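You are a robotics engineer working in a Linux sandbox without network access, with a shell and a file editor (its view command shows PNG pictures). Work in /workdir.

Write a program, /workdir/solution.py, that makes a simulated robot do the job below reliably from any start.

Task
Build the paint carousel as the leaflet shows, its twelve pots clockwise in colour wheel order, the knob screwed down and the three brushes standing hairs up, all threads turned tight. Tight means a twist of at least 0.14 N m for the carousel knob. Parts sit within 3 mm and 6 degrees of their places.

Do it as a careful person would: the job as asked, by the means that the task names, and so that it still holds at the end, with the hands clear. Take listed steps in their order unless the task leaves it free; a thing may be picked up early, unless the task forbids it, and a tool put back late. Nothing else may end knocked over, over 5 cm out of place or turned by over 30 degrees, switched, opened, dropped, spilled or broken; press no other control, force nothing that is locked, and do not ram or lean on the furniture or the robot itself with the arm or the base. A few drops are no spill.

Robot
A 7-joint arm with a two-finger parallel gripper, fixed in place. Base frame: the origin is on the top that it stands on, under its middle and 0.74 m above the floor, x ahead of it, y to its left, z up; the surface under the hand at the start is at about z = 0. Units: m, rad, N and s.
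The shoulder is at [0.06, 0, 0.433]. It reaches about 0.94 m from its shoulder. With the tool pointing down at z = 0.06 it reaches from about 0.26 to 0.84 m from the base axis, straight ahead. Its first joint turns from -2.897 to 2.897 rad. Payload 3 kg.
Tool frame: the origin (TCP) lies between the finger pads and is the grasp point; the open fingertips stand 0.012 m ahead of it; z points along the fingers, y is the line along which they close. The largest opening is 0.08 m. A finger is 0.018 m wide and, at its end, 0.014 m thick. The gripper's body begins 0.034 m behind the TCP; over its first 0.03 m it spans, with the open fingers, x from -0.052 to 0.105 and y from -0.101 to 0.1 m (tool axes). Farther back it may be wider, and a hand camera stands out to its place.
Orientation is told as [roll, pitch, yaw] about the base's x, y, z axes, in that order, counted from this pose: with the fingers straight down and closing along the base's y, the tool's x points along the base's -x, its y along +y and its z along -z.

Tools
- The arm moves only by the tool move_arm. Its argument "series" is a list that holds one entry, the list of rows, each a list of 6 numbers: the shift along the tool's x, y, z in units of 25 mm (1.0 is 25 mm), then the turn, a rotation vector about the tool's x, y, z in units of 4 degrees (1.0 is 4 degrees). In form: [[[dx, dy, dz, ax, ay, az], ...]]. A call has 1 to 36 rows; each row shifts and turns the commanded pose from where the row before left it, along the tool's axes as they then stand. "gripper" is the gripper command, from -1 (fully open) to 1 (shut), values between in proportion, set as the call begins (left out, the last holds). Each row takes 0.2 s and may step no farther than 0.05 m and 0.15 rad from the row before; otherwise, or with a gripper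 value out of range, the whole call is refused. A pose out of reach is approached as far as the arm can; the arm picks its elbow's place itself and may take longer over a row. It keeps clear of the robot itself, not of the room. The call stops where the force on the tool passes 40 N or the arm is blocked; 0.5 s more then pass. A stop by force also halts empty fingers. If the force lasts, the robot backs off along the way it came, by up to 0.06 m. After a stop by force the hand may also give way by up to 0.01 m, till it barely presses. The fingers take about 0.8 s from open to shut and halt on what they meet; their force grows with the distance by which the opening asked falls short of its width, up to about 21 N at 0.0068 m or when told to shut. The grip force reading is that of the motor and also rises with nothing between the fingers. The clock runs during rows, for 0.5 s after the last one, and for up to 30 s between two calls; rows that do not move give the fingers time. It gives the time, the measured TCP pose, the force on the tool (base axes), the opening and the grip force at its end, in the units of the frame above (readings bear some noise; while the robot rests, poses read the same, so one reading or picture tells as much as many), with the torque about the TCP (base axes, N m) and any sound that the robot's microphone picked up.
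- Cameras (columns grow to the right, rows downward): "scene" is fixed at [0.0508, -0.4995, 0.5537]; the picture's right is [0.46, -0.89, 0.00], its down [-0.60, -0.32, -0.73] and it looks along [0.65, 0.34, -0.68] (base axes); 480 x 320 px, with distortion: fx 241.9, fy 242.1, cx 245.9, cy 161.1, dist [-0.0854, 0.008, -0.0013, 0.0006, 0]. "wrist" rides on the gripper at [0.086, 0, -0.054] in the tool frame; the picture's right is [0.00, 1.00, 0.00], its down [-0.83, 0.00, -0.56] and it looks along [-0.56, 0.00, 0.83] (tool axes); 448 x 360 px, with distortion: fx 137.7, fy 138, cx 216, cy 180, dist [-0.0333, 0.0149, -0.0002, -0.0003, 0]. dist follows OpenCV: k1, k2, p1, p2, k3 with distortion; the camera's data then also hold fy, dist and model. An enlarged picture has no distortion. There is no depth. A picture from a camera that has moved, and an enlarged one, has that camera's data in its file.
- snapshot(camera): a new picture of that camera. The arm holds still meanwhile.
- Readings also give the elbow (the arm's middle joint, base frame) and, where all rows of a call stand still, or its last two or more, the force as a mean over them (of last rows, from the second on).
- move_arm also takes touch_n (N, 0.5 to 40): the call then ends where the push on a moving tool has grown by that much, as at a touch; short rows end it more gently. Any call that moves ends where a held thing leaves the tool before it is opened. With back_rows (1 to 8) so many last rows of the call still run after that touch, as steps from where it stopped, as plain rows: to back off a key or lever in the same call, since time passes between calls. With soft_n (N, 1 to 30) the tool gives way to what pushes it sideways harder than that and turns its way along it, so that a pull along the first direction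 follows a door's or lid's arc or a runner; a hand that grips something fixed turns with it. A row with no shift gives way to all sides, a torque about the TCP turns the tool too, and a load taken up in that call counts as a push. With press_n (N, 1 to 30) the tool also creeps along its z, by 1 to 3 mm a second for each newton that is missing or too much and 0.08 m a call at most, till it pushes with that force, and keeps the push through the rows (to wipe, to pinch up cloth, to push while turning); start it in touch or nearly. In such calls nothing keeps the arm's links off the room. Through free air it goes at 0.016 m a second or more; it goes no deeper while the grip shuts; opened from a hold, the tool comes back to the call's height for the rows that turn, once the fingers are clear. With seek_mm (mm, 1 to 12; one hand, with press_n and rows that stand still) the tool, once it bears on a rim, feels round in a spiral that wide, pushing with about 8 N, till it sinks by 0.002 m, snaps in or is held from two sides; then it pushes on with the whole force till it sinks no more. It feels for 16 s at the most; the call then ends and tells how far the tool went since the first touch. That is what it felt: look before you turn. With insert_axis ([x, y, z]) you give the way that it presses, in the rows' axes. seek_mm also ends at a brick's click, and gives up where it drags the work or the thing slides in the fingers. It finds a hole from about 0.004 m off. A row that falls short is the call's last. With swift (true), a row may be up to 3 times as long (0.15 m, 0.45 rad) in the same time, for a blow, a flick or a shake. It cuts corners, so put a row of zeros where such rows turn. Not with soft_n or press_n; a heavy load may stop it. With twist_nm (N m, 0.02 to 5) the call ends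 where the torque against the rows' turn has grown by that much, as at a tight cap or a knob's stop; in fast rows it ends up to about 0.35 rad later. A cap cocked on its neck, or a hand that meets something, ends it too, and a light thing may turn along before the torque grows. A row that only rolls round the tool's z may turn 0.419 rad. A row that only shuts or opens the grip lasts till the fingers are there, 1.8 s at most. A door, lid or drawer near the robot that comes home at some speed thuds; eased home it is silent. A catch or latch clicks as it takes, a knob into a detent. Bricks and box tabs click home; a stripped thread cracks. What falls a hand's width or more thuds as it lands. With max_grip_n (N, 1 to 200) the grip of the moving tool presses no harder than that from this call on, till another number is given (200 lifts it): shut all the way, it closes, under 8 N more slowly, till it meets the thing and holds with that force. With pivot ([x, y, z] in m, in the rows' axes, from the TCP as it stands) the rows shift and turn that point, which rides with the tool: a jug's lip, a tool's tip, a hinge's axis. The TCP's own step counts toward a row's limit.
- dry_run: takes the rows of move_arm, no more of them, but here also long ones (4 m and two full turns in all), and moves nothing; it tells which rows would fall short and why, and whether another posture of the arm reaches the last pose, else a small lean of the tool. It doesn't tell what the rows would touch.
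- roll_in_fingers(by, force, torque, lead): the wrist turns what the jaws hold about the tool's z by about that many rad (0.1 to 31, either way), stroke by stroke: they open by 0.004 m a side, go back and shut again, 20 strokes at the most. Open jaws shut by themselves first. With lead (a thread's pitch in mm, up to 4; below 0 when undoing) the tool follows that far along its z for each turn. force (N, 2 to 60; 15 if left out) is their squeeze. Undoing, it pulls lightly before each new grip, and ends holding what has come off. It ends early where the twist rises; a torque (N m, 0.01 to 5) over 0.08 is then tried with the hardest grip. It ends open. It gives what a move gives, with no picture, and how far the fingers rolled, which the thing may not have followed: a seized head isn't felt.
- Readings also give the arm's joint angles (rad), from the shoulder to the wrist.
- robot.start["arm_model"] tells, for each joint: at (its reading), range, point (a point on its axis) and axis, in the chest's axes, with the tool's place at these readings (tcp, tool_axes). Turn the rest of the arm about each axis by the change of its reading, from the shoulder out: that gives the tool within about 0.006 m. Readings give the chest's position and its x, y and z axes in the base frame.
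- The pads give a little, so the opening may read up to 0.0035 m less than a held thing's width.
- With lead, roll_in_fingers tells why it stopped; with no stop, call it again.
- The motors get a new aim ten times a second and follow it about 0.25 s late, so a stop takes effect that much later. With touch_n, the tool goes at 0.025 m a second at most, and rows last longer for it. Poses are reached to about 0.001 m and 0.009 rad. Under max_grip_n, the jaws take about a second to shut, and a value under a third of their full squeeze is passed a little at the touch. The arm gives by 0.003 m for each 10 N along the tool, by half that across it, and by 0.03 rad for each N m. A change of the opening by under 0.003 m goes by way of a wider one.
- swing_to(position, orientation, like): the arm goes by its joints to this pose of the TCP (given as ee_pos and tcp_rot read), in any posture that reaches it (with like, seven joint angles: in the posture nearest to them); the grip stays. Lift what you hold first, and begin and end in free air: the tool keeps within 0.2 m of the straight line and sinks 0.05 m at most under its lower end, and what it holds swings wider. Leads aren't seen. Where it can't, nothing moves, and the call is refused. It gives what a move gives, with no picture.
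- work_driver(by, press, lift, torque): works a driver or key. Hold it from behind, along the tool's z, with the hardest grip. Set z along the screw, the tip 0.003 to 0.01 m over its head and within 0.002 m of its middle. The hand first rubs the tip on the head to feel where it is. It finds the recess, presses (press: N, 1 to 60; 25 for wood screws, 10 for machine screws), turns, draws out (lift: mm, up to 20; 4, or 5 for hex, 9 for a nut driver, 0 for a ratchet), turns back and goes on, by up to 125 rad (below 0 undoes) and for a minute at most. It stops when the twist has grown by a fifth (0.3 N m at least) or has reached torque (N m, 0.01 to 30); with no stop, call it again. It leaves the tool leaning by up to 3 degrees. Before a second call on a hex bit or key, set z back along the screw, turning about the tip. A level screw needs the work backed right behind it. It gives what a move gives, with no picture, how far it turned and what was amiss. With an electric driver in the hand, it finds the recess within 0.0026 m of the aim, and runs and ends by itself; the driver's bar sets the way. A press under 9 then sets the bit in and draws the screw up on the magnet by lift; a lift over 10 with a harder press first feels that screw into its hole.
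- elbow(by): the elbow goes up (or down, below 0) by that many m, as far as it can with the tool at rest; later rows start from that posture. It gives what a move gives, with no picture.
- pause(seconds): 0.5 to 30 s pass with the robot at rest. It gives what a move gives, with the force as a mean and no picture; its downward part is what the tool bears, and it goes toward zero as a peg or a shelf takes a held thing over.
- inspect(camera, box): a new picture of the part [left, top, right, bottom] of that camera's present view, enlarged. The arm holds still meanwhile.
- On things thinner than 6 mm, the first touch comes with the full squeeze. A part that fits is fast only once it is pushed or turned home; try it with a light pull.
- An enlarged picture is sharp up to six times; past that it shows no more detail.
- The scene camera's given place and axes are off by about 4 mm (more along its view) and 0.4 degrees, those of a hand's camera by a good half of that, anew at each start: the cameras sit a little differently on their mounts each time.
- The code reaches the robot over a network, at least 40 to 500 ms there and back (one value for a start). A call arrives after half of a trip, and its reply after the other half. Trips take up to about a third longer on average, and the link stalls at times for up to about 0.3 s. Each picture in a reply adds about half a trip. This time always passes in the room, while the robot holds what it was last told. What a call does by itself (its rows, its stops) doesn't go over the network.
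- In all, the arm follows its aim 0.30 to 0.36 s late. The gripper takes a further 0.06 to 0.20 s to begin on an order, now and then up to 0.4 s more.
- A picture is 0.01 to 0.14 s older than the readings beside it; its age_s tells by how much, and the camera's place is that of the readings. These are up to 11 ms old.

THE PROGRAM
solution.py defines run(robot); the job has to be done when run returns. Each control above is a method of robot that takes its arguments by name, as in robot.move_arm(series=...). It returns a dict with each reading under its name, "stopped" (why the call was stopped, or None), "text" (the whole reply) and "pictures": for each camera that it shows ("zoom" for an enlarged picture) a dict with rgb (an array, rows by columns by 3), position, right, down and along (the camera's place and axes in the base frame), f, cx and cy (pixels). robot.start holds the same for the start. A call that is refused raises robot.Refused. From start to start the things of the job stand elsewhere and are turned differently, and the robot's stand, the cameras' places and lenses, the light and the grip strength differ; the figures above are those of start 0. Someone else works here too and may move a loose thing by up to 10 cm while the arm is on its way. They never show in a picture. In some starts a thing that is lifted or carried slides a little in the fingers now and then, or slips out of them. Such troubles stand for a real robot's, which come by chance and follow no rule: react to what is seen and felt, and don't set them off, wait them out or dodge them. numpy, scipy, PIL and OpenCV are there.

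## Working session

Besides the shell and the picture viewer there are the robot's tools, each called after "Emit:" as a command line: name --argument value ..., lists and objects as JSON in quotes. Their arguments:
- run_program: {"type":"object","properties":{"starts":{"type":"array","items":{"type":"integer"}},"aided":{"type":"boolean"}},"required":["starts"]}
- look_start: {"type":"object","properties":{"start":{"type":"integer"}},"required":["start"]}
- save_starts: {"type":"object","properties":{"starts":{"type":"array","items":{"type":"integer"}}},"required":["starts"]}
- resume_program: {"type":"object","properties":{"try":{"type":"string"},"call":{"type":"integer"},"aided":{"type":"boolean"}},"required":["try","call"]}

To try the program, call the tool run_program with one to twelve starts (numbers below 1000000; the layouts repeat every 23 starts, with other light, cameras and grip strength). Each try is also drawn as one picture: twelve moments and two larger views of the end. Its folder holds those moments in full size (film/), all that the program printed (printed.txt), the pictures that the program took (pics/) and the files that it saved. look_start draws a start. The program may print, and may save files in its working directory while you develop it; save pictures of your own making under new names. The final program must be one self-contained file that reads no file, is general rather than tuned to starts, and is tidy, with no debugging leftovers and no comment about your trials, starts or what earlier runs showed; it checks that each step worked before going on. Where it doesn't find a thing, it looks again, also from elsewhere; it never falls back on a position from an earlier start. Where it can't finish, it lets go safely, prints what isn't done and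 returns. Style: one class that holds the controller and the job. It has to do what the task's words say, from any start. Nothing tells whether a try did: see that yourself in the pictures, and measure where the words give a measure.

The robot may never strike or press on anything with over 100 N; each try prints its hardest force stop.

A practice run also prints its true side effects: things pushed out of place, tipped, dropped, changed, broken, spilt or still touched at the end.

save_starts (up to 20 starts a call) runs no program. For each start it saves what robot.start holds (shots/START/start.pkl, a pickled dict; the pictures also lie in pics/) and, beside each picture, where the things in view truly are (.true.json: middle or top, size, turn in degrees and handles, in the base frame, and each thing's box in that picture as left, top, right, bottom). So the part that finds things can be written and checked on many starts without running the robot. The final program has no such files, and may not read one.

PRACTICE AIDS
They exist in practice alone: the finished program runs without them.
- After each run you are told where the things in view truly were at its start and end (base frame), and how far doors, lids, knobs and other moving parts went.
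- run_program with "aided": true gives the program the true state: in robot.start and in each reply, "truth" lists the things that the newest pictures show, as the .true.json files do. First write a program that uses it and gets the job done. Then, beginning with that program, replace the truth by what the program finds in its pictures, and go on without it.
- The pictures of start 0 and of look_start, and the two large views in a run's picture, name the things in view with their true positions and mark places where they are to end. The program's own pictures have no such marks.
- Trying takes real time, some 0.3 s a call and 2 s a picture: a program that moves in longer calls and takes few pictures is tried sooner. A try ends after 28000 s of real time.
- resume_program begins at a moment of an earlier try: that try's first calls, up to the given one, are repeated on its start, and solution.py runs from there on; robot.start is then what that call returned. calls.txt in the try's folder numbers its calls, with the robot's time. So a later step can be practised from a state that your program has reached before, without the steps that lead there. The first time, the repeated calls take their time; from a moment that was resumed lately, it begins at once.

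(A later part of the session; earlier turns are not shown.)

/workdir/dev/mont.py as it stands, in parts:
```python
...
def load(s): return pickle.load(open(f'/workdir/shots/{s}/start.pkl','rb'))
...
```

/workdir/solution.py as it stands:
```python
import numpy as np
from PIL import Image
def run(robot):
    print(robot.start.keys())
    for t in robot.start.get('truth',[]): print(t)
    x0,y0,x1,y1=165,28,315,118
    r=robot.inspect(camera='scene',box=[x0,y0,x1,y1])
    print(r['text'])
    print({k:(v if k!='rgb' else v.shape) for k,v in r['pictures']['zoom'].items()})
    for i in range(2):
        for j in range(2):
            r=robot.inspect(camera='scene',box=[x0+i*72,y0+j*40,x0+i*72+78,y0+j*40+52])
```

```bash
cd /workdir; ls -R runs/004_start10; cat runs/004_start10/calls.txt; head -30 runs/004_start10/printed.txt; python3 -c "
from PIL import Image
import glob
fs=sorted(glob.glob('runs/004_start10/pics/*zoom*.png'))
print(fs)
ims=[Image.open(f).resize((960,640),Image.LANCZOS) for f in fs]
M=Image.new('RGB',(1920,1280))
for k,(i,j) in enumerate([(0,0),(0,1),(1,0),(1,1)]): M.paste(ims[k+1],(i*960,j*640))
M.save('view/leaf.png')
"
```

```text
runs/004_start10:
calls.txt
film
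film.png
pics
printed.txt
solution.py

runs/004_start10/film:
00_0s.png
01_0s.png
02_0s.png
03_0s.png
04_0s.png
05_0s.png
06_1s.png
07_1s.png
08_1s.png
09_1s.png
10_1s.png
11_1s.png

runs/004_start10/pics:
000_scene.json
000_scene.png
000_wrist.json
000_wrist.png
001_zoom.json
001_zoom.png
002_zoom.json
002_zoom.png
003_zoom.json
003_zoom.png
004_zoom.json
004_zoom.png
005_zoom.json
005_zoom.png
1 0.1 s inspect
2 0.3 s inspect
3 0.5 s inspect
4 0.7 s inspect
5 0.9 s inspect
dict_keys(['stopped', 'text', 't', 'ee_pos', 'tcp_rot', 'ft_force', 'ft_torque', 'gripper_width', 'finger_force', 'joint angles', 'elbow', 'chest position', 'chest axes', 'truth', 'pictures', 'arm_model'])
{'name': 'carousel foot', 'centre': [0.383, 0.489, 0.074], 'size': [0.149, 0.149, 0.147], 'yaw': -12.0, 'tilt': 0, 'foot_top_z': [0.0, 0.147]}
{'name': 'bronze washer', 'centre': [0.237, 0.478, 0.014], 'size': [0.052, 0.052, 0.005], 'yaw': -71.0, 'tilt': 0, 'foot_top_z': [0.012, 0.017]}
{'name': 'pot turntable', 'centre': [0.3, 0.784, 0.024], 'size': [0.252, 0.252, 0.048], 'yaw': 20.0, 'tilt': 0, 'foot_top_z': [0.0, 0.048]}
{'name': 'red paint pot', 'centre': [0.21, 0.104, 0.023], 'size': [0.034, 0.034, 0.046], 'yaw': -41.0, 'tilt': 0, 'foot_top_z': [0.0, 0.046]}
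{'name': 'coral paint pot', 'centre': [0.321, -0.018, 0.023], 'size': [0.034, 0.034, 0.046], 'yaw': -153.0, 'tilt': 0, 'foot_top_z': [0.0, 0.046]}
{'name': 'orange paint pot', 'centre': [0.149, 0.442, 0.023], 'size': [0.034, 0.034, 0.046], 'yaw': -104.0, 'tilt': 0, 'foot_top_z': [0.0, 0.046]}
{'name': 'amber paint pot', 'centre': [0.62, 0.105, 0.023], 'size': [0.034, 0.034, 0.046], 'yaw': -163.0, 'tilt': 0, 'foot_top_z': [0.0, 0.046]}
{'name': 'yellow paint pot', 'centre': [0.534, -0.052, 0.023], 'size': [0.034, 0.034, 0.046], 'yaw': 116.0, 'tilt': 0, 'foot_top_z': [0.0, 0.046]}
{'name': 'lime paint pot', 'centre': [0.341, 0.074, 0.023], 'size': [0.034, 0.034, 0.046], 'yaw': 94.0, 'tilt': 0, 'foot_top_z': [0.0, 0.046]}
{'name': 'green paint pot', 'centre': [0.354, 0.283, 0.023], 'size': [0.034, 0.034, 0.046], 'yaw': -97.0, 'tilt': 0, 'foot_top_z': [0.0, 0.046]}
{'name': 'teal paint pot', 'centre': [0.404, 0.014, 0.023], 'size': [0.034, 0.034, 0.046], 'yaw': 177.0, 'tilt': 0, 'foot_top_z': [0.0, 0.046]}
{'name': 'blue paint pot', 'centre': [0.542, 0.123, 0.023], 'size': [0.034, 0.034, 0.046], 'yaw': -114.0, 'tilt': 0, 'foot_top_z': [0.0, 0.046]}
{'name': 'indigo paint pot', 'centre': [0.446, -0.048, 0.023], 'size': [0.034, 0.034, 0.046], 'yaw': -98.0, 'tilt': 0, 'foot_top_z': [0.0, 0.046]}
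{'name': 'violet paint pot', 'centre': [0.108, 0.382, 0.023], 'size': [0.034, 0.034, 0.046], 'yaw': -138.0, 'tilt': 0, 'foot_top_z': [0.0, 0.046]}
{'name': 'magenta paint pot', 'centre': [0.428, 0.246, 0.023], 'size': [0.034, 0.034, 0.046], 'yaw': 82.0, 'tilt': 0, 'foot_top_z': [0.0, 0.046]}
{'name': 'spacer sleeve', 'centre': [0.066, 0.502, 0.01], 'size': [0.024, 0.024, 0.02], 'yaw': -168.0, 'tilt': 0, 'foot_top_z': [0.0, 0.02]}
3.15 times; it has an f, cx and cy of its own
{'position': array([0.0266, 0.4029, 1.1605]), 'right': array([-4.e-04, -1.e+00,  0.e+00]), 'down': array([-9.682e-01,  4.000e-04, -2.500e-01]), 'along': array([ 2.500e-01, -1.000e-04, -9.682e-01]), 'f': 1146.9, 'cx': 259.1, 'cy': 440.6, 'age_s': 0.092, 'rgb': (320, 480, 3)}
['runs/004_start10/pics/001_zoom.png', 'runs/004_start10/pics/002_zoom.png', 'runs/004_start10/pics/003_zoom.png', 'runs/004_start10/pics/004_zoom.png', 'runs/004_start10/pics/005_zoom.png']
```

View /workdir/view/leaf.png

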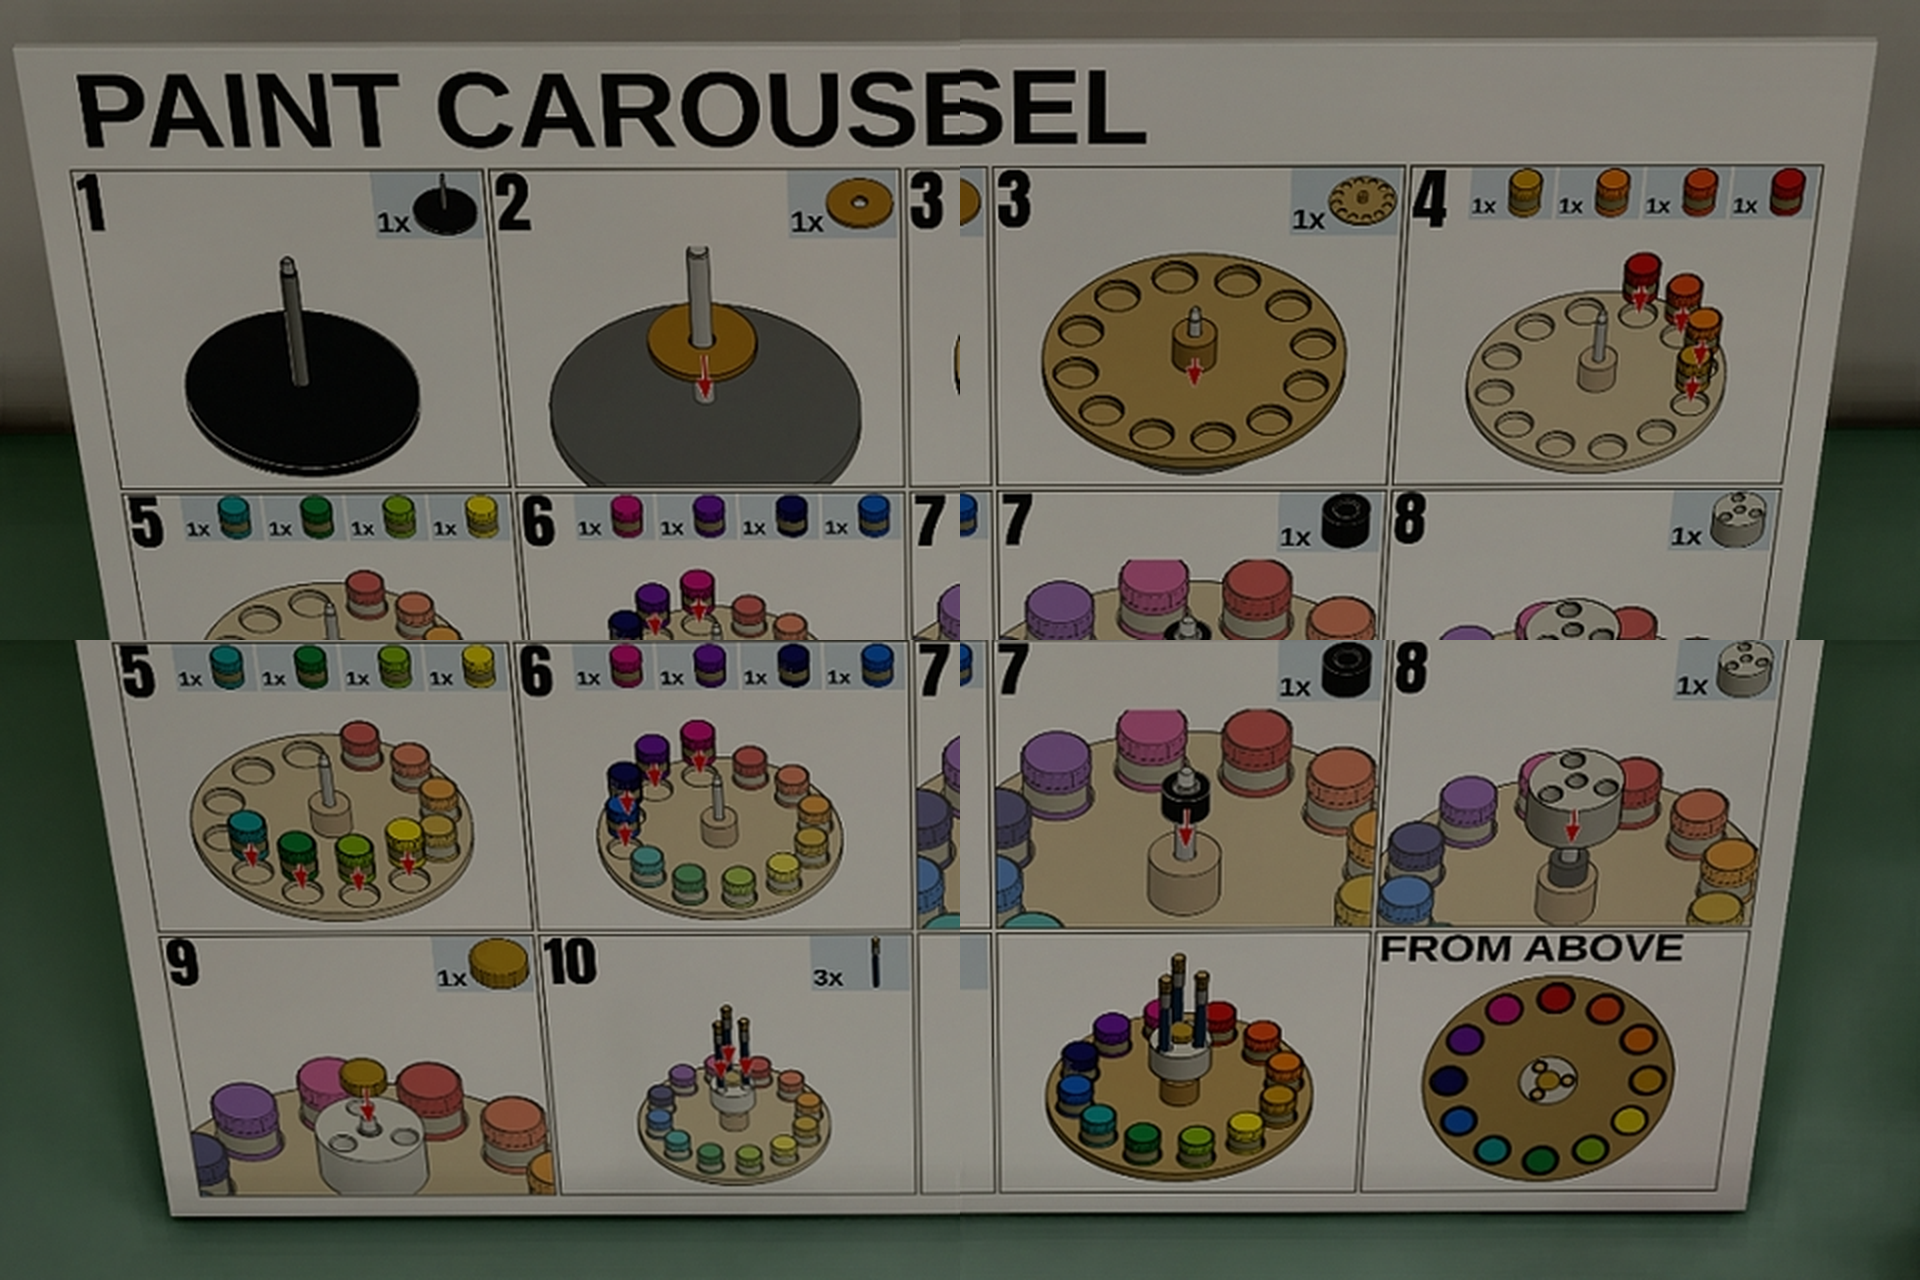

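View /workdir/runs/004_start10/film.png

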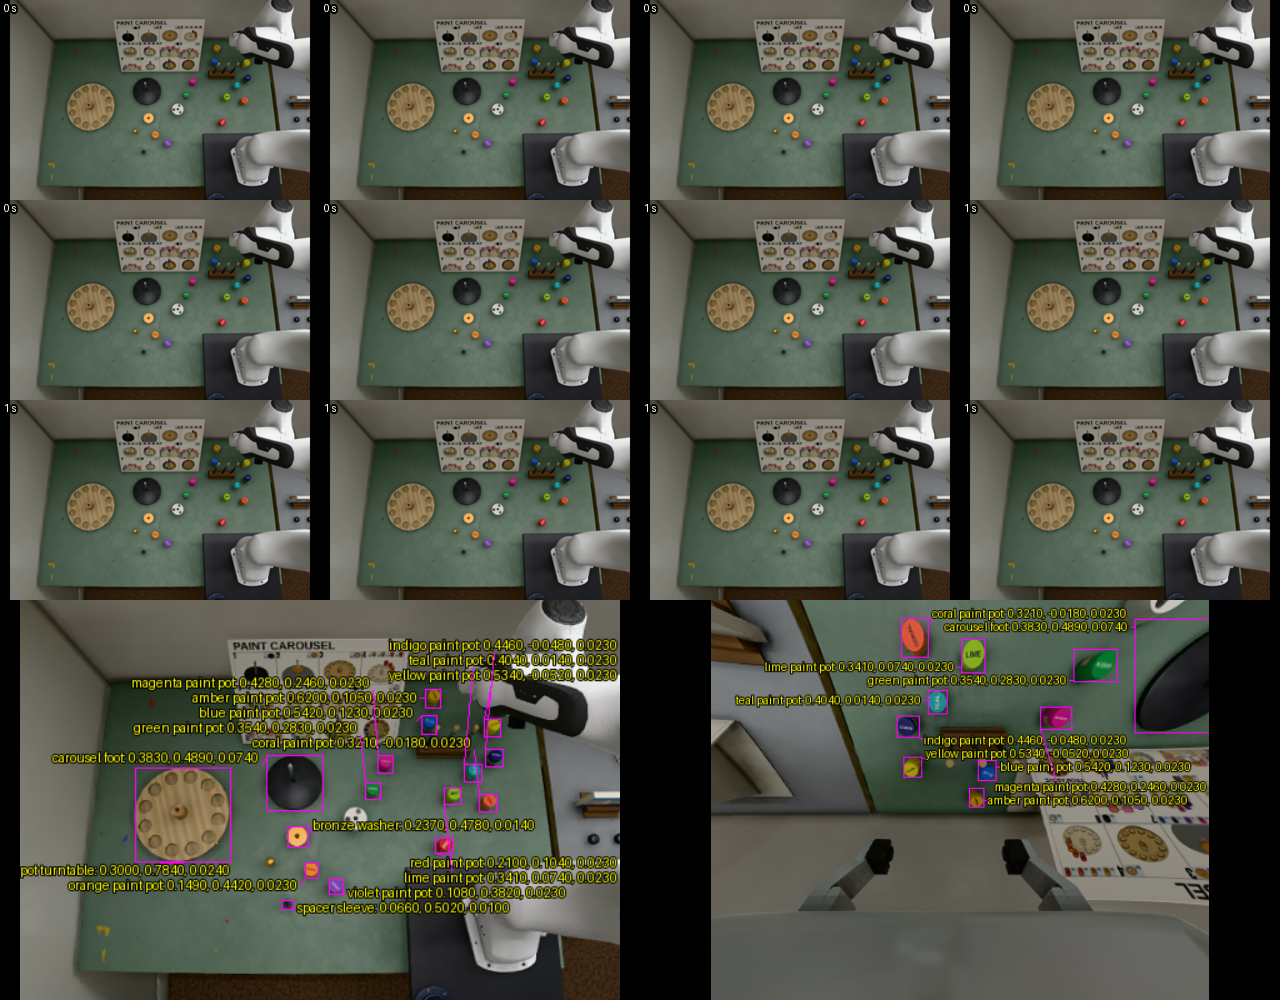

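```bash
cd /workdir; cat > dev/lib0.py <<'E'
import numpy as np, pickle, time
from scipy.spatial.transform import Rotation as Rot
R0=np.diag([-1.,1,-1])
def down(yaw,pitch=0): return Rot.from_euler('z',yaw).as_matrix()@Rot.from_euler('y',pitch).as_matrix()@R0
CAM=np.array([0.086,0,-0.054])
class B:
    def __init__(s,robot):
        s.r=robot; s.take(robot.start); s.cp=s.p.copy(); s.cR=s.R.copy(); s.log=[]
    def take(s,o):
        s.o=o
        if 'ee_pos' in o:
            s.p=np.array(o['ee_pos']); s.R=Rot.from_euler('xyz',o['tcp_rot']).as_matrix()@R0
        if o.get('pictures') and 'wrist' in o['pictures']: s.w=o['pictures']['wrist']
        return o
    def rows(s,p0,Ra,p1,Rb,step=0.04,ang=0.14,n=None):
        rv=Rot.from_matrix(Ra.T@Rb).as_rotvec()
        n=n or int(max(1,np.ceil(np.linalg.norm(p1-p0)/step),np.ceil(np.linalg.norm(rv)/ang)))
        out=[];R=Ra
        for i in range(n):
            out.append(list(R.T@(p1-p0)/n/0.025)+list(np.degrees(rv/n)/4)); R=R@Rot.from_rotvec(rv/n).as_matrix()
        return [[float(x) for x in r] for r in out]
    def go(s,p,R=None,step=0.04,ang=0.14,still=0,**kw):
        p=np.array(p,float); R=s.cR if R is None else R
        rows=s.rows(s.cp,s.cR,p,R,step,ang)+[[0.]*6]*still
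        t=time.time()
        for i in range(0,len(rows),36):
            o=s.take(s.r.move_arm(series=[rows[i:i+36]],**kw))
            if o['stopped']: break
        s.cp,s.cR=p,R
        print('go',np.round(p,4),'err mm',np.round((s.p-p)*1e3,1),'rot',np.round(Rot.from_matrix(s.R@R.T).as_rotvec(),3),'F',o['ft_force'],'T',o['ft_torque'],'w',o['gripper_width'],o['finger_force'],'stop',o['stopped'],'t',o['t'],round(time.time()-t,1))
        if o['stopped']: s.cp,s.cR=s.p.copy(),s.R.copy()
        return o
    def swing(s,p,R,like=None):
        t=time.time()
        kw={} if like is None else dict(like=like)
        o=s.take(s.r.swing_to(position=[float(x) for x in p],orientation=[float(x) for x in Rot.from_matrix(R@R0).as_euler('xyz')],**kw))
        s.cp,s.cR=np.array(p,float),R
        print('swing',np.round(p,4),'err mm',np.round((s.p-p)*1e3,1),'rot',np.round(Rot.from_matrix(s.R@R.T).as_rotvec(),3),o['joint angles'],o['stopped'],o['t'],round(time.time()-t,1))
        return o
    def proj(s,P):
        import cv2
        w=s.w; M=np.array([w['right'],w['down'],w['along']])
        # camera pose from the tool pose
        c=s.p+s.R@CAM; M=np.array([[0,1,0],[-.8267,0,-.5625],[-.5625,0,.8267]])@s.R.T
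        q=M@(np.array(P)-c)
        K=np.array([[w['f'],0,w['cx']],[0,w['fy'],w['cy']],[0,0,1]])
        return cv2.projectPoints(q[None,None],np.zeros(3),np.zeros(3),K,np.array(w['dist'],float))[0][0,0]
    def zoom(s,P,half=38):
        u,v=s.proj(P); hv=half*360/448
        u=np.clip(u,half,448-half); v=np.clip(v,hv,360-hv)
        t=time.time()
        o=s.r.inspect(camera='wrist',box=[int(round(u-half)),int(round(v-hv)),int(round(u+half)),int(round(v+hv))])
        s.log.append(o)
        return o
    def truth(s,o=None): return {t['name']:t for t in (o or s.o).get('truth',[])}
E
cat dev/lib0.py > solution.py; cat >> solution.py <<'E'
def run(robot):
    b=B(robot)
    things={'foot':(0.383,0.489,0.1),'washer':(0.237,0.478,0.014),'tt':(0.3,0.784,0.02),'orange':(0.149,0.442,0.023),'sleeve':(0.066,0.502,0.01),'block':(0.283,0.33,0.02),'knob':(0.175,0.55,0.01),'rack':(0.47,0.09,0.07)}
    first=True
    for n,P in things.items():
        P=np.array(P); az=np.arctan2(P[1],P[0]-0.06); d=np.array([np.cos(az),np.sin(az),0])
        R=down(az)
        p=P-d*0.08; p[2]=0.2
        o=b.go(p,R)
        if first: print(o['text']); print(o.keys(),o['pictures'].keys())
        o=b.zoom(P,60 if n in('foot','tt','rack') else 38)
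        if first: print(o['text']); print(o.keys())
        first=False
        print(n,[t for t in o['truth'] if 'paint pot' not in t['name']])
    pickle.dump(b.log,open('log.pkl','wb'))
E
```

```text
(no output)
```

Emit:
run_program --starts '[10]' --aided true

```text
start 10: the program ran to its end; ended at 21 s after 16 calls; force stops 0; side effects: none; picture: runs/005_start10/film.png
truly, at the start (base frame, m): carousel foot middle [0.383, 0.489, 0.074], turned -12.0 degrees; bronze washer middle [0.237, 0.478, 0.014], turned -71.0 degrees; pot turntable middle [0.3, 0.784, 0.024], turned 20.0 degrees; red paint pot middle [0.21, 0.104, 0.023], turned -41.0 degrees; coral paint pot middle [0.321, -0.018, 0.023], turned -153.0 degrees; orange paint pot middle [0.149, 0.442, 0.023], turned -104.0 degrees; amber paint pot middle [0.62, 0.105, 0.023], turned -163.0 degrees; yellow paint pot middle [0.534, -0.052, 0.023], turned 116.0 degrees; lime paint pot middle [0.341, 0.074, 0.023], turned 94.0 degrees; green paint pot middle [0.354, 0.283, 0.023], turned -97.0 degrees; teal paint pot middle [0.404, 0.014, 0.023], turned 177.0 degrees; blue paint pot middle [0.542, 0.123, 0.023], turned -114.0 degrees; indigo paint pot middle [0.446, -0.048, 0.023], turned -98.0 degrees; violet paint pot middle [0.108, 0.382, 0.023], turned -138.0 degrees; magenta paint pot middle [0.428, 0.246, 0.023], turned 82.0 degrees; spacer sleeve middle [0.066, 0.502, 0.01], turned -168.0 degrees
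truly, at the end (base frame, m): carousel foot middle [0.383, 0.489, 0.074], turned -12.0 degrees; bronze washer middle [0.237, 0.478, 0.014], turned -71.0 degrees; pot turntable middle [0.3, 0.784, 0.024], turned 20.0 degrees; red paint pot middle [0.21, 0.104, 0.023], turned -41.0 degrees; coral paint pot middle [0.321, -0.018, 0.023], turned -153.0 degrees; orange paint pot middle [0.149, 0.442, 0.023], turned -104.0 degrees; amber paint pot middle [0.62, 0.105, 0.023], turned -163.0 degrees; yellow paint pot middle [0.534, -0.052, 0.023], turned 116.0 degrees; lime paint pot middle [0.341, 0.074, 0.023], turned 94.0 degrees; green paint pot middle [0.354, 0.283, 0.023], turned -97.0 degrees; teal paint pot middle [0.404, 0.014, 0.023], turned 177.0 degrees; blue paint pot middle [0.542, 0.123, 0.023], turned -114.0 degrees; indigo paint pot middle [0.446, -0.048, 0.023], turned -98.0 degrees; violet paint pot middle [0.108, 0.382, 0.023], turned -138.0 degrees; magenta paint pot middle [0.428, 0.246, 0.023], turned 82.0 degrees; spacer sleeve middle [0.066, 0.502, 0.01], turned -168.0 degrees
, 'foot_top_z': [0.012, 0.017]}, {'name': 'pot turntable', 'centre': [0.3, 0.784, 0.024], 'size': [0.252, 0.252, 0.048], 'yaw': 20.0, 'tilt': 0, 'foot_top_z': [0.0, 0.048]}, {'name': 'spacer sleeve', 'centre': [0.066, 0.502, 0.01], 'size': [0.024, 0.024, 0.02], 'yaw': -168.0, 'tilt': 0, 'foot_top_z': [0.0, 0.02]}]
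go [0.2382 0.2637 0.2   ] err mm [-0.   0.8 -0.2] rot [0. 0. 0.] F [0.8, -0.9, -0.4] T [-0.01, -0.03, 0.0] w 0.0797 0.0 stop None t 14.5 1.4
block [{'name': 'carousel foot', 'centre': [0.383, 0.489, 0.074], 'size': [0.149, 0.149, 0.147], 'yaw': -12.0, 'tilt': 0, 'foot_top_z': [0.0, 0.147]}, {'name': 'bronze washer', 'centre': [0.237, 0.478, 0.014], 'size': [0.052, 0.052, 0.005], 'yaw': -71.0, 'tilt': 0, 'foot_top_z': [0.012, 0.017]}, {'name': 'pot turntable', 'centre': [0.3, 0.784, 0.024], 'size': [0.252, 0.252, 0.048], 'yaw': 20.0, 'tilt': 0, 'foot_top_z': [0.0, 0.048]}, {'name': 'spacer sleeve', 'centre': [0.066, 0.502, 0.01], 'size': [0.024, 0.024, 0.02], 'yaw': -168.0, 'tilt': 0, 'foot_top_z': [0.0, 0.02]}]
go [0.1586 0.4717 0.2   ] err mm [-0.1  0.6 -0.9] rot [-0.001  0.001  0.002] F [-0.1, 0.5, 0.5] T [0.02, -0.02, 0.02] w 0.0797 0.0 stop None t 16.9 1.7
knob [{'name': 'carousel foot', 'centre': [0.383, 0.489, 0.074], 'size': [0.149, 0.149, 0.147], 'yaw': -12.0, 'tilt': 0, 'foot_top_z': [0.0, 0.147]}, {'name': 'bronze washer', 'centre': [0.237, 0.478, 0.014], 'size': [0.052, 0.052, 0.005], 'yaw': -71.0, 'tilt': 0, 'foot_top_z': [0.012, 0.017]}, {'name': 'pot turntable', 'centre': [0.3, 0.784, 0.024], 'size': [0.252, 0.252, 0.048], 'yaw': 20.0, 'tilt': 0, 'foot_top_z': [0.0, 0.048]}, {'name': 'spacer sleeve', 'centre': [0.066, 0.502, 0.01], 'size': [0.024, 0.024, 0.02], 'yaw': -168.0, 'tilt': 0, 'foot_top_z': [0.0, 0.02]}]
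go [0.3919 0.0728 0.2   ] err mm [-0.7 -0.1  0. ] rot [ 0.006 -0.003 -0.   ] F [0.7, -0.3, -0.8] T [0.0, -0.04, -0.02] w 0.0797 0.1 stop None t 20.3 1.7
rack [{'name': 'carousel foot', 'centre': [0.383, 0.489, 0.074], 'size': [0.149, 0.149, 0.147], 'yaw': -12.0, 'tilt': 0, 'foot_top_z': [0.0, 0.147]}, {'name': 'bronze washer', 'centre': [0.237, 0.478, 0.014], 'size': [0.052, 0.052, 0.005], 'yaw': -71.0, 'tilt': 0, 'foot_top_z': [0.012, 0.017]}, {'name': 'pot turntable', 'centre': [0.3, 0.784, 0.024], 'size': [0.252, 0.252, 0.048], 'yaw': 20.0, 'tilt': 0, 'foot_top_z': [0.0, 0.048]}, {'name': 'spacer sleeve', 'centre': [0.066, 0.502, 0.01], 'size': [0.024, 0.024, 0.02], 'yaw': -168.0, 'tilt': 0, 'foot_top_z': [0.0, 0.02]}]
```

```bash
cd /workdir; R=runs/005_start10; cut -c1-260 $R/printed.txt; ls $R $R/pics | tr '\n' ' '; cat > dev/m.py <<'E'
import sys,glob,numpy as np
from PIL import Image,ImageDraw
def mont(fs,out,cols=4,scale=1,gain=1):
    ims=[Image.open(f).convert('RGB') if isinstance(f,str) else Image.fromarray(f) for f in fs]
    w=int(max(i.width for i in ims)*scale);h=int(max(i.height for i in ims)*scale)
    M=Image.new('RGB',(w*min(cols,len(ims)),h*((len(ims)+cols-1)//cols)))
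    for k,i in enumerate(ims):
        i=i.resize((int(i.width*scale),int(i.height*scale)),Image.LANCZOS)
        if gain!=1: i=Image.fromarray(np.clip(np.array(i)*float(gain),0,255).astype('uint8'))
        ImageDraw.Draw(i).text((3,3),fs[k].split('/')[-1] if isinstance(fs[k],str) else str(k),fill=(255,255,0))
        M.paste(i,(k%cols*w,k//cols*h))
    M.save(out)
if __name__=='__main__':
    cols=int(sys.argv[1]); scale=float(sys.argv[2])
    mont(sys.argv[3:],'/workdir/view/m.png',cols,scale)
E
python3 dev/m.py 4 1 $R/pics/*zoom.png; cp view/m.png view/m1.png; python3 dev/m.py 4 1 $(ls $R/pics/*wrist.png | tail -8)
```

```text
go [0.3389 0.4222 0.2   ] err mm [-0.6  0.5  0. ] rot [ 0.002 -0.004  0.003] F [0.4, 0.4, 0.1] T [-0.06, -0.01, 0.03] w 0.0797 0.1 stop None t 3.0 1.6
t: 3.0
ee_pos: [0.3383, 0.4227, 0.2]
tcp_rot: [-0.002, -0.004, 0.99]
ft_force: [0.4, 0.4, 0.1]
ft_torque: [-0.06, -0.01, 0.03]
gripper_width: 0.0797
finger_force: 0.1
joint angles: [0.553, 0.321, 0.405, 2.372, -0.274, 0.485, 0.195]
elbow: [0.1872, 0.1188, 0.7067]
joints allow a turn about the tool's z of: [2.793, -4.363]
chest position: [0.0002, -0.0, 0.433]
chest axes: [[1.0, 0.0001, 0.0], [-0.0001, 1.0, 0.0], [0.0, 0.0, 1.0]]
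dict_keys(['stopped', 'text', 't', 'ee_pos', 'tcp_rot', 'ft_force', 'ft_torque', 'gripper_width', 'finger_force', 'joint angles', 'elbow', "joints allow a turn about the tool's z of", 'chest position', 'chest axes', 'truth', 'pictures']) dict_keys([])
3.68 times; it has an f, cx and cy of its own
dict_keys(['stopped', 'text', '3.68 times; it has an f, cx and cy of its own', 'truth', 'pictures'])
foot [{'name': 'carousel foot', 'centre': [0.383, 0.489, 0.074], 'size': [0.149, 0.149, 0.147], 'yaw': -12.0, 'tilt': 0, 'foot_top_z': [0.0, 0.147]}, {'name': 'bronze washer', 'centre': [0.237, 0.478, 0.014], 'size': [0.052, 0.052, 0.005], 'yaw': -71.0, 'tilt'
go [0.2092 0.403  0.2   ] err mm [-0.2  0.3 -0.8] rot [ 0.001  0.002 -0.001] F [-0.3, 0.0, 1.0] T [-0.01, -0.04, 0.01] w 0.0797 0.1 stop None t 5.0 1.0
washer [{'name': 'carousel foot', 'centre': [0.383, 0.489, 0.074], 'size': [0.149, 0.149, 0.147], 'yaw': -12.0, 'tilt': 0, 'foot_top_z': [0.0, 0.147]}, {'name': 'bronze washer', 'centre': [0.237, 0.478, 0.014], 'size': [0.052, 0.052, 0.005], 'yaw': -71.0, 'til
go [0.2766 0.7075 0.2   ] err mm [ 1.6 -0.2  0.1] rot [-0.007  0.002 -0.005] F [0.3, 0.4, -0.1] T [-0.04, 0.01, -0.03] w 0.0797 0.0 stop None t 7.6 1.8
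tt [{'name': 'carousel foot', 'centre': [0.383, 0.489, 0.074], 'size': [0.149, 0.149, 0.147], 'yaw': -12.0, 'tilt': 0, 'foot_top_z': [0.0, 0.147]}, {'name': 'bronze washer', 'centre': [0.237, 0.478, 0.014], 'size': [0.052, 0.052, 0.005], 'yaw': -71.0, 'tilt': 
go [0.1332 0.3636 0.2   ] err mm [-0.5  0.  -0.1] rot [ 0.004 -0.003 -0.004] F [0.1, 0.1, -0.4] T [0.02, -0.03, -0.01] w 0.0797 0.1 stop None t 10.7 1.8
orange [{'name': 'carousel foot', 'centre': [0.383, 0.489, 0.074], 'size': [0.149, 0.149, 0.147], 'yaw': -12.0, 'tilt': 0, 'foot_top_z': [0.0, 0.147]}, {'name': 'bronze washer', 'centre': [0.237, 0.478, 0.014], 'size': [0.052, 0.052, 0.005], 'yaw': -71.0, 'til
go [0.065 0.422 0.2  ] err mm [ 0.6  1.1 -1.3] rot [-0.003  0.    -0.002] F [-0.2, 0.6, 0.2] T [0.04, 0.0, 0.01] w 0.0797 0.1 stop None t 12.3 1.1
sleeve [{'name': 'carousel foot', 'centre': [0.383, 0.489, 0.074], 'size': [0.149, 0.149, 0.147], 'yaw': -12.0, 'tilt': 0, 'foot_top_z': [0.0, 0.147]}, {'name': 'bronze washer', 'centre': [0.237, 0.478, 0.014], 'size': [0.052, 0.052, 0.005], 'yaw': -71.0, 'til
go [0.2382 0.2637 0.2   ] err mm [-0.   0.8 -0.2] rot [0. 0. 0.] F [0.8, -0.9, -0.4] T [-0.01, -0.03, 0.0] w 0.0797 0.0 stop None t 14.5 1.4
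block [{'name': 'carousel foot', 'centre': [0.383, 0.489, 0.074], 'size': [0.149, 0.149, 0.147], 'yaw': -12.0, 'tilt': 0, 'foot_top_z': [0.0, 0.147]}, {'name': 'bronze washer', 'centre': [0.237, 0.478, 0.014], 'size': [0.052, 0.052, 0.005], 'yaw': -71.0, 'tilt
go [0.1586 0.4717 0.2   ] err mm [-0.1  0.6 -0.9] rot [-0.001  0.001  0.002] F [-0.1, 0.5, 0.5] T [0.02, -0.02, 0.02] w 0.0797 0.0 stop None t 16.9 1.7
knob [{'name': 'carousel foot', 'centre': [0.383, 0.489, 0.074], 'size': [0.149, 0.149, 0.147], 'yaw': -12.0, 'tilt': 0, 'foot_top_z': [0.0, 0.147]}, {'name': 'bronze washer', 'centre': [0.237, 0.478, 0.014], 'size': [0.052, 0.052, 0.005], 'yaw': -71.0, 'tilt'
go [0.3919 0.0728 0.2   ] err mm [-0.7 -0.1  0. ] rot [ 0.006 -0.003 -0.   ] F [0.7, -0.3, -0.8] T [0.0, -0.04, -0.02] w 0.0797 0.1 stop None t 20.3 1.7
rack [{'name': 'carousel foot', 'centre': [0.383, 0.489, 0.074], 'size': [0.149, 0.149, 0.147], 'yaw': -12.0, 'tilt': 0, 'foot_top_z': [0.0, 0.147]}, {'name': 'bronze washer', 'centre': [0.237, 0.478, 0.014], 'size': [0.052, 0.052, 0.005], 'yaw': -71.0, 'tilt'
runs/005_start10: calls.txt film film.png log.pkl pics printed.txt solution.py  runs/005_start10/pics: 000_scene.json 000_scene.png 000_wrist.json 000_wrist.png 002_zoom.json 002_zoom.png 005_zoom.json 005_zoom.png 007_zoom.json 007_zoom.png 010_zoom.json 010_zoom.png 012_zoom.json 012_zoom.png 014_zoom.json 014_zoom.png 017_zoom.json 017_zoom.png 019_zoom.json 019_zoom.png 
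```

View /workdir/view/m1.png

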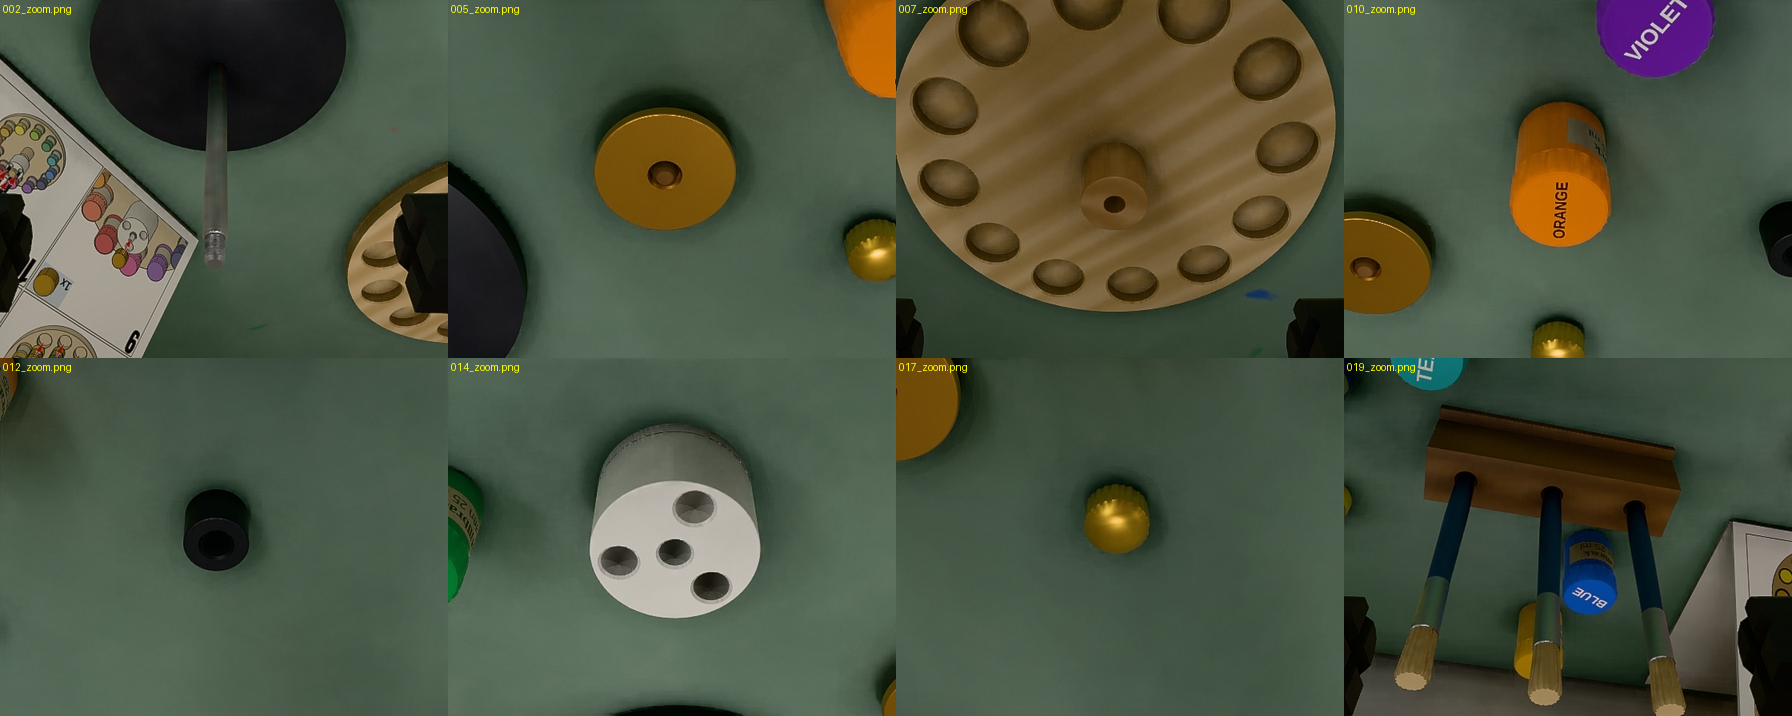

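View /workdir/view/m.png

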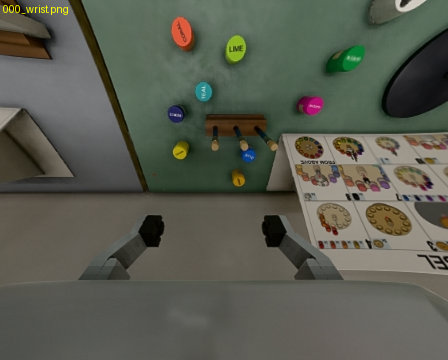

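```bash
cd /workdir; cat dev/lib0.py > solution.py; cat >> solution.py <<'E'
def run(robot):
    b=B(robot)
    def look(n,P,yaw,dist,z,half,pitch=0):
        P=np.array(P); d=np.array([np.cos(yaw),np.sin(yaw),0]); R=down(yaw,pitch)
        c=P-d*dist; c[2]=z
        p=c-R@CAM
        b.go(p,R)
        o=b.zoom(P,half); o['name']=n; o['p']=b.p; o['R']=b.R
    b.go([0.25,0.42,0.3],down(1.2))
    W=(0.237,0.478,0.014)
    for yaw,dist,z in ((1.2,0.0,0.26),(1.2,0.15,0.26),(2.0,0.1,0.26),(2.8,0.1,0.26),(3.3,0.05,0.26),(2.0,0.2,0.35),(0.5,0.1,0.26),(-0.4,0.1,0.26),(-0.4,0.02,0.35)):
        look('washer',W,yaw,dist,z,38)
    look('washer',W,0.5,0.2,0.15,38)
    b.go(b.cp+[0,0,0.12])
    for n,P,half in (('block',(0.283,0.33,0.02),38),('knob',(0.175,0.55,0.01),38),('sleeve',(0.066,0.502,0.01),38),('orange',(0.149,0.442,0.023),38),('foot',(0.383,0.489,0.07),70),('post',(0.383,0.489,0.13),38),('tt',(0.3,0.784,0.02),80),('hub',(0.3,0.784,0.03),38),('rack',(0.47,0.09,0.07),50)):
        az=np.arctan2(P[1],P[0]-0.06)
        for dy,dist in ((-0.7,0.06),(0.7,0.18)):
            if n in('foot','post'): dy-=0.5
            look(n,P,az+dy,dist,0.26,half)
    b.go([0.25,0.5,0.3],down(1.2))
    look('knob',(0.175,0.55,0.01),2.6,0.2,0.25,38)
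    b.go([0.0,0.6,0.25],down(0.))
    look('knob',(0.175,0.55,0.01),0,0.16,0.1,38)
    look('washer',W,-0.5,0.22,0.1,38)
    b.go(b.cp+[0,0,0.2])
    o=robot.snapshot(camera='wrist'); print(o['text'],[t['name'] for t in o['truth']])
    pickle.dump(b.log,open('log.pkl','wb'))
E
```

```text
(no output)
```

Emit:
run_program --starts '[10]' --aided true

```text
start 10: the program ran to its end; ended at 102 s after 68 calls; force stops 0; side effects: none; picture: runs/006_start10/film.png
truly, at the start (base frame, m): carousel foot middle [0.383, 0.489, 0.074], turned -12.0 degrees; bronze washer middle [0.237, 0.478, 0.014], turned -71.0 degrees; pot turntable middle [0.3, 0.784, 0.024], turned 20.0 degrees; red paint pot middle [0.21, 0.104, 0.023], turned -41.0 degrees; coral paint pot middle [0.321, -0.018, 0.023], turned -153.0 degrees; orange paint pot middle [0.149, 0.442, 0.023], turned -104.0 degrees; amber paint pot middle [0.62, 0.105, 0.023], turned -163.0 degrees; yellow paint pot middle [0.534, -0.052, 0.023], turned 116.0 degrees; lime paint pot middle [0.341, 0.074, 0.023], turned 94.0 degrees; green paint pot middle [0.354, 0.283, 0.023], turned -97.0 degrees; teal paint pot middle [0.404, 0.014, 0.023], turned 177.0 degrees; blue paint pot middle [0.542, 0.123, 0.023], turned -114.0 degrees; indigo paint pot middle [0.446, -0.048, 0.023], turned -98.0 degrees; violet paint pot middle [0.108, 0.382, 0.023], turned -138.0 degrees; magenta paint pot middle [0.428, 0.246, 0.023], turned 82.0 degrees; spacer sleeve middle [0.066, 0.502, 0.01], turned -168.0 degrees
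truly, at the end (base frame, m): carousel foot middle [0.383, 0.489, 0.074], turned -12.0 degrees; bronze washer middle [0.237, 0.478, 0.014], turned -71.0 degrees; pot turntable middle [0.3, 0.784, 0.024], turned 20.0 degrees; red paint pot middle [0.21, 0.104, 0.023], turned -41.0 degrees; coral paint pot middle [0.321, -0.018, 0.023], turned -153.0 degrees; orange paint pot middle [0.149, 0.442, 0.023], turned -104.0 degrees; amber paint pot middle [0.62, 0.105, 0.023], turned -163.0 degrees; yellow paint pot middle [0.534, -0.052, 0.023], turned 116.0 degrees; lime paint pot middle [0.341, 0.074, 0.023], turned 94.0 degrees; green paint pot middle [0.354, 0.283, 0.023], turned -97.0 degrees; teal paint pot middle [0.404, 0.014, 0.023], turned 177.0 degrees; blue paint pot middle [0.542, 0.123, 0.023], turned -114.0 degrees; indigo paint pot middle [0.446, -0.048, 0.023], turned -98.0 degrees; violet paint pot middle [0.108, 0.382, 0.023], turned -138.0 degrees; magenta paint pot middle [0.428, 0.246, 0.023], turned 82.0 degrees; spacer sleeve middle [0.066, 0.502, 0.01], turned -168.0 degrees
0.0] T [-0.01, 0.0, -0.03] w 0.0797 0.1 stop None t 58.0 1.6
go [0.4084 0.4835 0.206 ] err mm [ 0.6 -0.   0.1] rot [-0.004  0.003 -0.002] F [0.1, 0.1, 0.2] T [0.0, 0.01, 0.05] w 0.0797 0.1 stop None t 61.1 1.6
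go [0.3478 0.4018 0.206 ] err mm [0.3 0.1 0.2] rot [0.001 0.003 0.005] F [-0.1, 0.3, -0.6] T [-0.02, 0.01, -0.04] w 0.0797 0.1 stop None t 64.1 1.7
go [0.3218 0.7981 0.206 ] err mm [  2.3 -35.9   0.8] rot [-0.001  0.002  0.054] F [0.4, 0.0, 0.7] T [-0.04, 0.01, -0.01] w 0.0797 0.1 stop None t 67.6 2.3
go [0.3369 0.6975 0.206 ] err mm [  7.7 -34.6   0.6] rot [ 0.003 -0.003  0.052] F [-0.2, 0.8, -0.3] T [0.01, 0.01, 0.02] w 0.0797 0.1 stop None t 70.7 1.6
go [0.3218 0.7981 0.206 ] err mm [  2.1 -36.6   0.7] rot [0.002 0.002 0.054] F [0.6, -0.8, -0.7] T [-0.03, -0.02, 0.01] w 0.0797 0.0 stop None t 73.7 1.6
go [0.3369 0.6975 0.206 ] err mm [  8.2 -35.3   1.2] rot [ 0.004 -0.001  0.056] F [-0.9, 0.1, -0.5] T [0.0, -0.01, 0.02] w 0.0797 0.0 stop None t 76.7 1.4
go [0.493  0.0779 0.206 ] err mm [ 42.3 -25.5   0.3] rot [-0.002  0.001  0.053] F [0.3, 0.4, 0.0] T [0.03, 0.02, 0.04] w 0.0797 0.0 stop None t 81.3 3.1
go [0.4128 0.0154 0.206 ] err mm [ 45.2 -30.    0.4] rot [ 0.005 -0.006  0.058] F [-0.1, 0.0, 0.0] T [-0.03, -0.03, 0.02] w 0.0797 0.1 stop None t 84.3 2.1
go [0.25 0.5  0.3 ] err mm [ 18.1 -40.3   0.2] rot [-0.002  0.003  0.053] F [-0.4, -0.5, -0.1] T [0.0, 0.03, 0.01] w 0.0797 0.0 stop None t 88.0 2.4
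go [0.2727 0.4912 0.196 ] err mm [ 19.2 -38.9   0.1] rot [-0.     0.004  0.053] F [0.1, 0.0, 0.2] T [-0.01, -0.02, 0.01] w 0.0797 0.0 stop None t 90.8 1.6
go [0.   0.6  0.25] err mm [ 13.7 -54.7  -0.5] rot [-0.005 -0.005  0.052] F [0.2, 0.6, 0.7] T [-0.04, 0.0, -0.01] w 0.0797 0.0 stop None t 95.6 3.1
go [0.101 0.55  0.046] err mm [ 16.1 -48.4  -1.1] rot [ 0.002 -0.002  0.056] F [0.7, -0.4, -0.1] T [-0.01, 0.0, 0.01] w 0.0797 0.0 stop None t 97.6 1.2
go [0.1194 0.5422 0.046 ] err mm [ 16.9 -47.2  -0.8] rot [0.003 0.006 0.052] F [0.5, -0.2, 0.2] T [-0.01, -0.01, -0.01] w 0.0797 0.1 stop None t 99.4 1.2
go [0.1194 0.5422 0.246 ] err mm [ 15.8 -46.5  -0.8] rot [0.004 0.004 0.053] F [0.2, -0.2, 0.8] T [-0.02, 0.01, 0.0] w 0.0797 0.3 stop None t 101.4 1.0
taken ['carousel foot', 'bronze washer', 'pot turntable', 'red paint pot', 'coral paint pot', 'orange paint pot', 'amber paint pot', 'yellow paint pot', 'lime paint pot', 'green paint pot', 'teal paint pot', 'blue paint pot', 'indigo paint pot', 'violet paint pot', 'magenta paint pot', 'spacer sleeve']
```

```bash
cd /workdir; R=runs/006_start10; cut -c1-100 $R/printed.txt | head -24; python3 - <<'E'
import pickle,sys
sys.path.insert(0,'dev')
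from m import mont
L=pickle.load(open('runs/006_start10/log.pkl','rb'))
print(len(L),[ (i,o['name']) for i,o in enumerate(L)])
mont([o['pictures']['zoom']['rgb'] for o in L[:16]],'view/m.png',4)
mont([o['pictures']['zoom']['rgb'] for o in L[16:]],'view/m1.png',4)
E
```

```text
go [0.25 0.42 0.3 ] err mm [0.  0.8 1.4] rot [-0.002 -0.005  0.001] F [0.5, 0.4, 0.1] T [-0.06, 0.0,
go [0.2682 0.5582 0.206 ] err mm [0.3 0.  0.6] rot [-0.001 -0.004 -0.001] F [-0.1, 0.6, -0.1] T [-0.
go [0.2138 0.4183 0.206 ] err mm [-0.   0.2  0.3] rot [ 0.003 -0.006 -0.001] F [-0.1, -0.8, -0.8] T 
go [0.2428 0.4653 0.206 ] err mm [0.5 0.5 0.6] rot [-0.003 -0.001  0.002] F [0.0, -0.2, 0.4] T [0.01
go [0.2502 0.4733 0.206 ] err mm [0.8 0.4 1.2] rot [-0.002 -0.005 -0.004] F [0.0, 0.5, -0.3] T [0.05
go [0.2015 0.4723 0.206 ] err mm [0.3 0.6 0.1] rot [ 0.    -0.002  0.004] F [0.0, -0.8, -0.2] T [-0.
go [0.2844 0.3743 0.296 ] err mm [0.7 0.2 0.1] rot [-0.002  0.004 -0.003] F [0.3, -0.8, 0.4] T [-0.0
go [0.2247 0.4713 0.206 ] err mm [0.6 0.2 0.2] rot [-0.005 -0.001 -0.003] F [0.4, 0.8, 1.4] T [-0.01
go [0.2241 0.4835 0.206 ] err mm [-0.   0.6  0.2] rot [-0.003  0.002  0.001] F [0.0, 0.0, -0.2] T [-
go [0.2978 0.4523 0.296 ] err mm [-1.  -0.2  0.2] rot [-0.001  0.004  0.001] F [0.4, 0.0, -0.6] T [0
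go [0.137  0.4233 0.096 ] err mm [-0.2  0.3 -0.2] rot [-0.003 -0.001 -0.001] F [-0.8, -0.2, -0.9] T 
go [0.137  0.4233 0.216 ] err mm [-0.4 -0.5  0. ] rot [ 0.     0.    -0.001] F [-0.6, 0.2, -0.5] T [
go [0.308  0.3371 0.206 ] err mm [ 1.  -1.4  0.5] rot [ 0.003 -0.001  0.002] F [-0.3, 0.3, 0.8] T [-
go [0.2929 0.2365 0.206 ] err mm [0.2 0.6 0.8] rot [0.004 0.    0.004] F [-0.7, 0.2, -0.2] T [-0.01,
go [0.1955 0.566  0.206 ] err mm [ 0.8  0.2 -0.2] rot [-0.001  0.004  0.   ] F [-0.5, -0.2, 1.3] T [
go [0.2196 0.4672 0.206 ] err mm [0.5 0.3 0.4] rot [0.002 0.001 0.005] F [0.5, -1.0, -0.5] T [0.03, 
go [0.083  0.5217 0.206 ] err mm [ 0.7  0.7 -0. ] rot [0. 0. 0.] F [0.3, 0.3, -0.2] T [-0.01, -0.05,
go [0.1257 0.4294 0.206 ] err mm [-0.2  0.1  1. ] rot [ 0.004  0.003 -0.002] F [0.0, 0.6, 0.9] T [0.
go [0.1693 0.4582 0.206 ] err mm [-0.2  0.9  0.7] rot [ 0.001  0.003 -0.005] F [0.3, 0.4, -1.2] T [0
go [0.1942 0.3596 0.206 ] err mm [ 1.2  0.8 -0.4] rot [ 0.004  0.002 -0.004] F [-0.1, 0.0, 0.2] T [0
go [0.4084 0.4835 0.206 ] err mm [1.  0.3 0.6] rot [-0.002  0.004 -0.001] F [0.2, -0.3, 0.2] T [0.01
go [0.3478 0.4018 0.206 ] err mm [ 0.2 -0.2 -0.1] rot [ 0.002 -0.005  0.001] F [0.5, -0.6, 0.0] T [-
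go [0.4084 0.4835 0.206 ] err mm [ 0.6 -0.   0.1] rot [-0.004  0.003 -0.002] F [0.1, 0.1, 0.2] T [0.
go [0.3478 0.4018 0.206 ] err mm [0.3 0.1 0.2] rot [0.001 0.003 0.005] F [-0.1, 0.3, -0.6] T [-0.02,
31 [(0, 'washer'), (1, 'washer'), (2, 'washer'), (3, 'washer'), (4, 'washer'), (5, 'washer'), (6, 'washer'), (7, 'washer'), (8, 'washer'), (9, 'washer'), (10, 'block'), (11, 'block'), (12, 'knob'), (13, 'knob'), (14, 'sleeve'), (15, 'sleeve'), (16, 'orange'), (17, 'orange'), (18, 'foot'), (19, 'foot'), (20, 'post'), (21, 'post'), (22, 'tt'), (23, 'tt'), (24, 'hub'), (25, 'hub'), (26, 'rack'), (27, 'rack'), (28, 'knob'), (29, 'knob'), (30, 'washer')]
```

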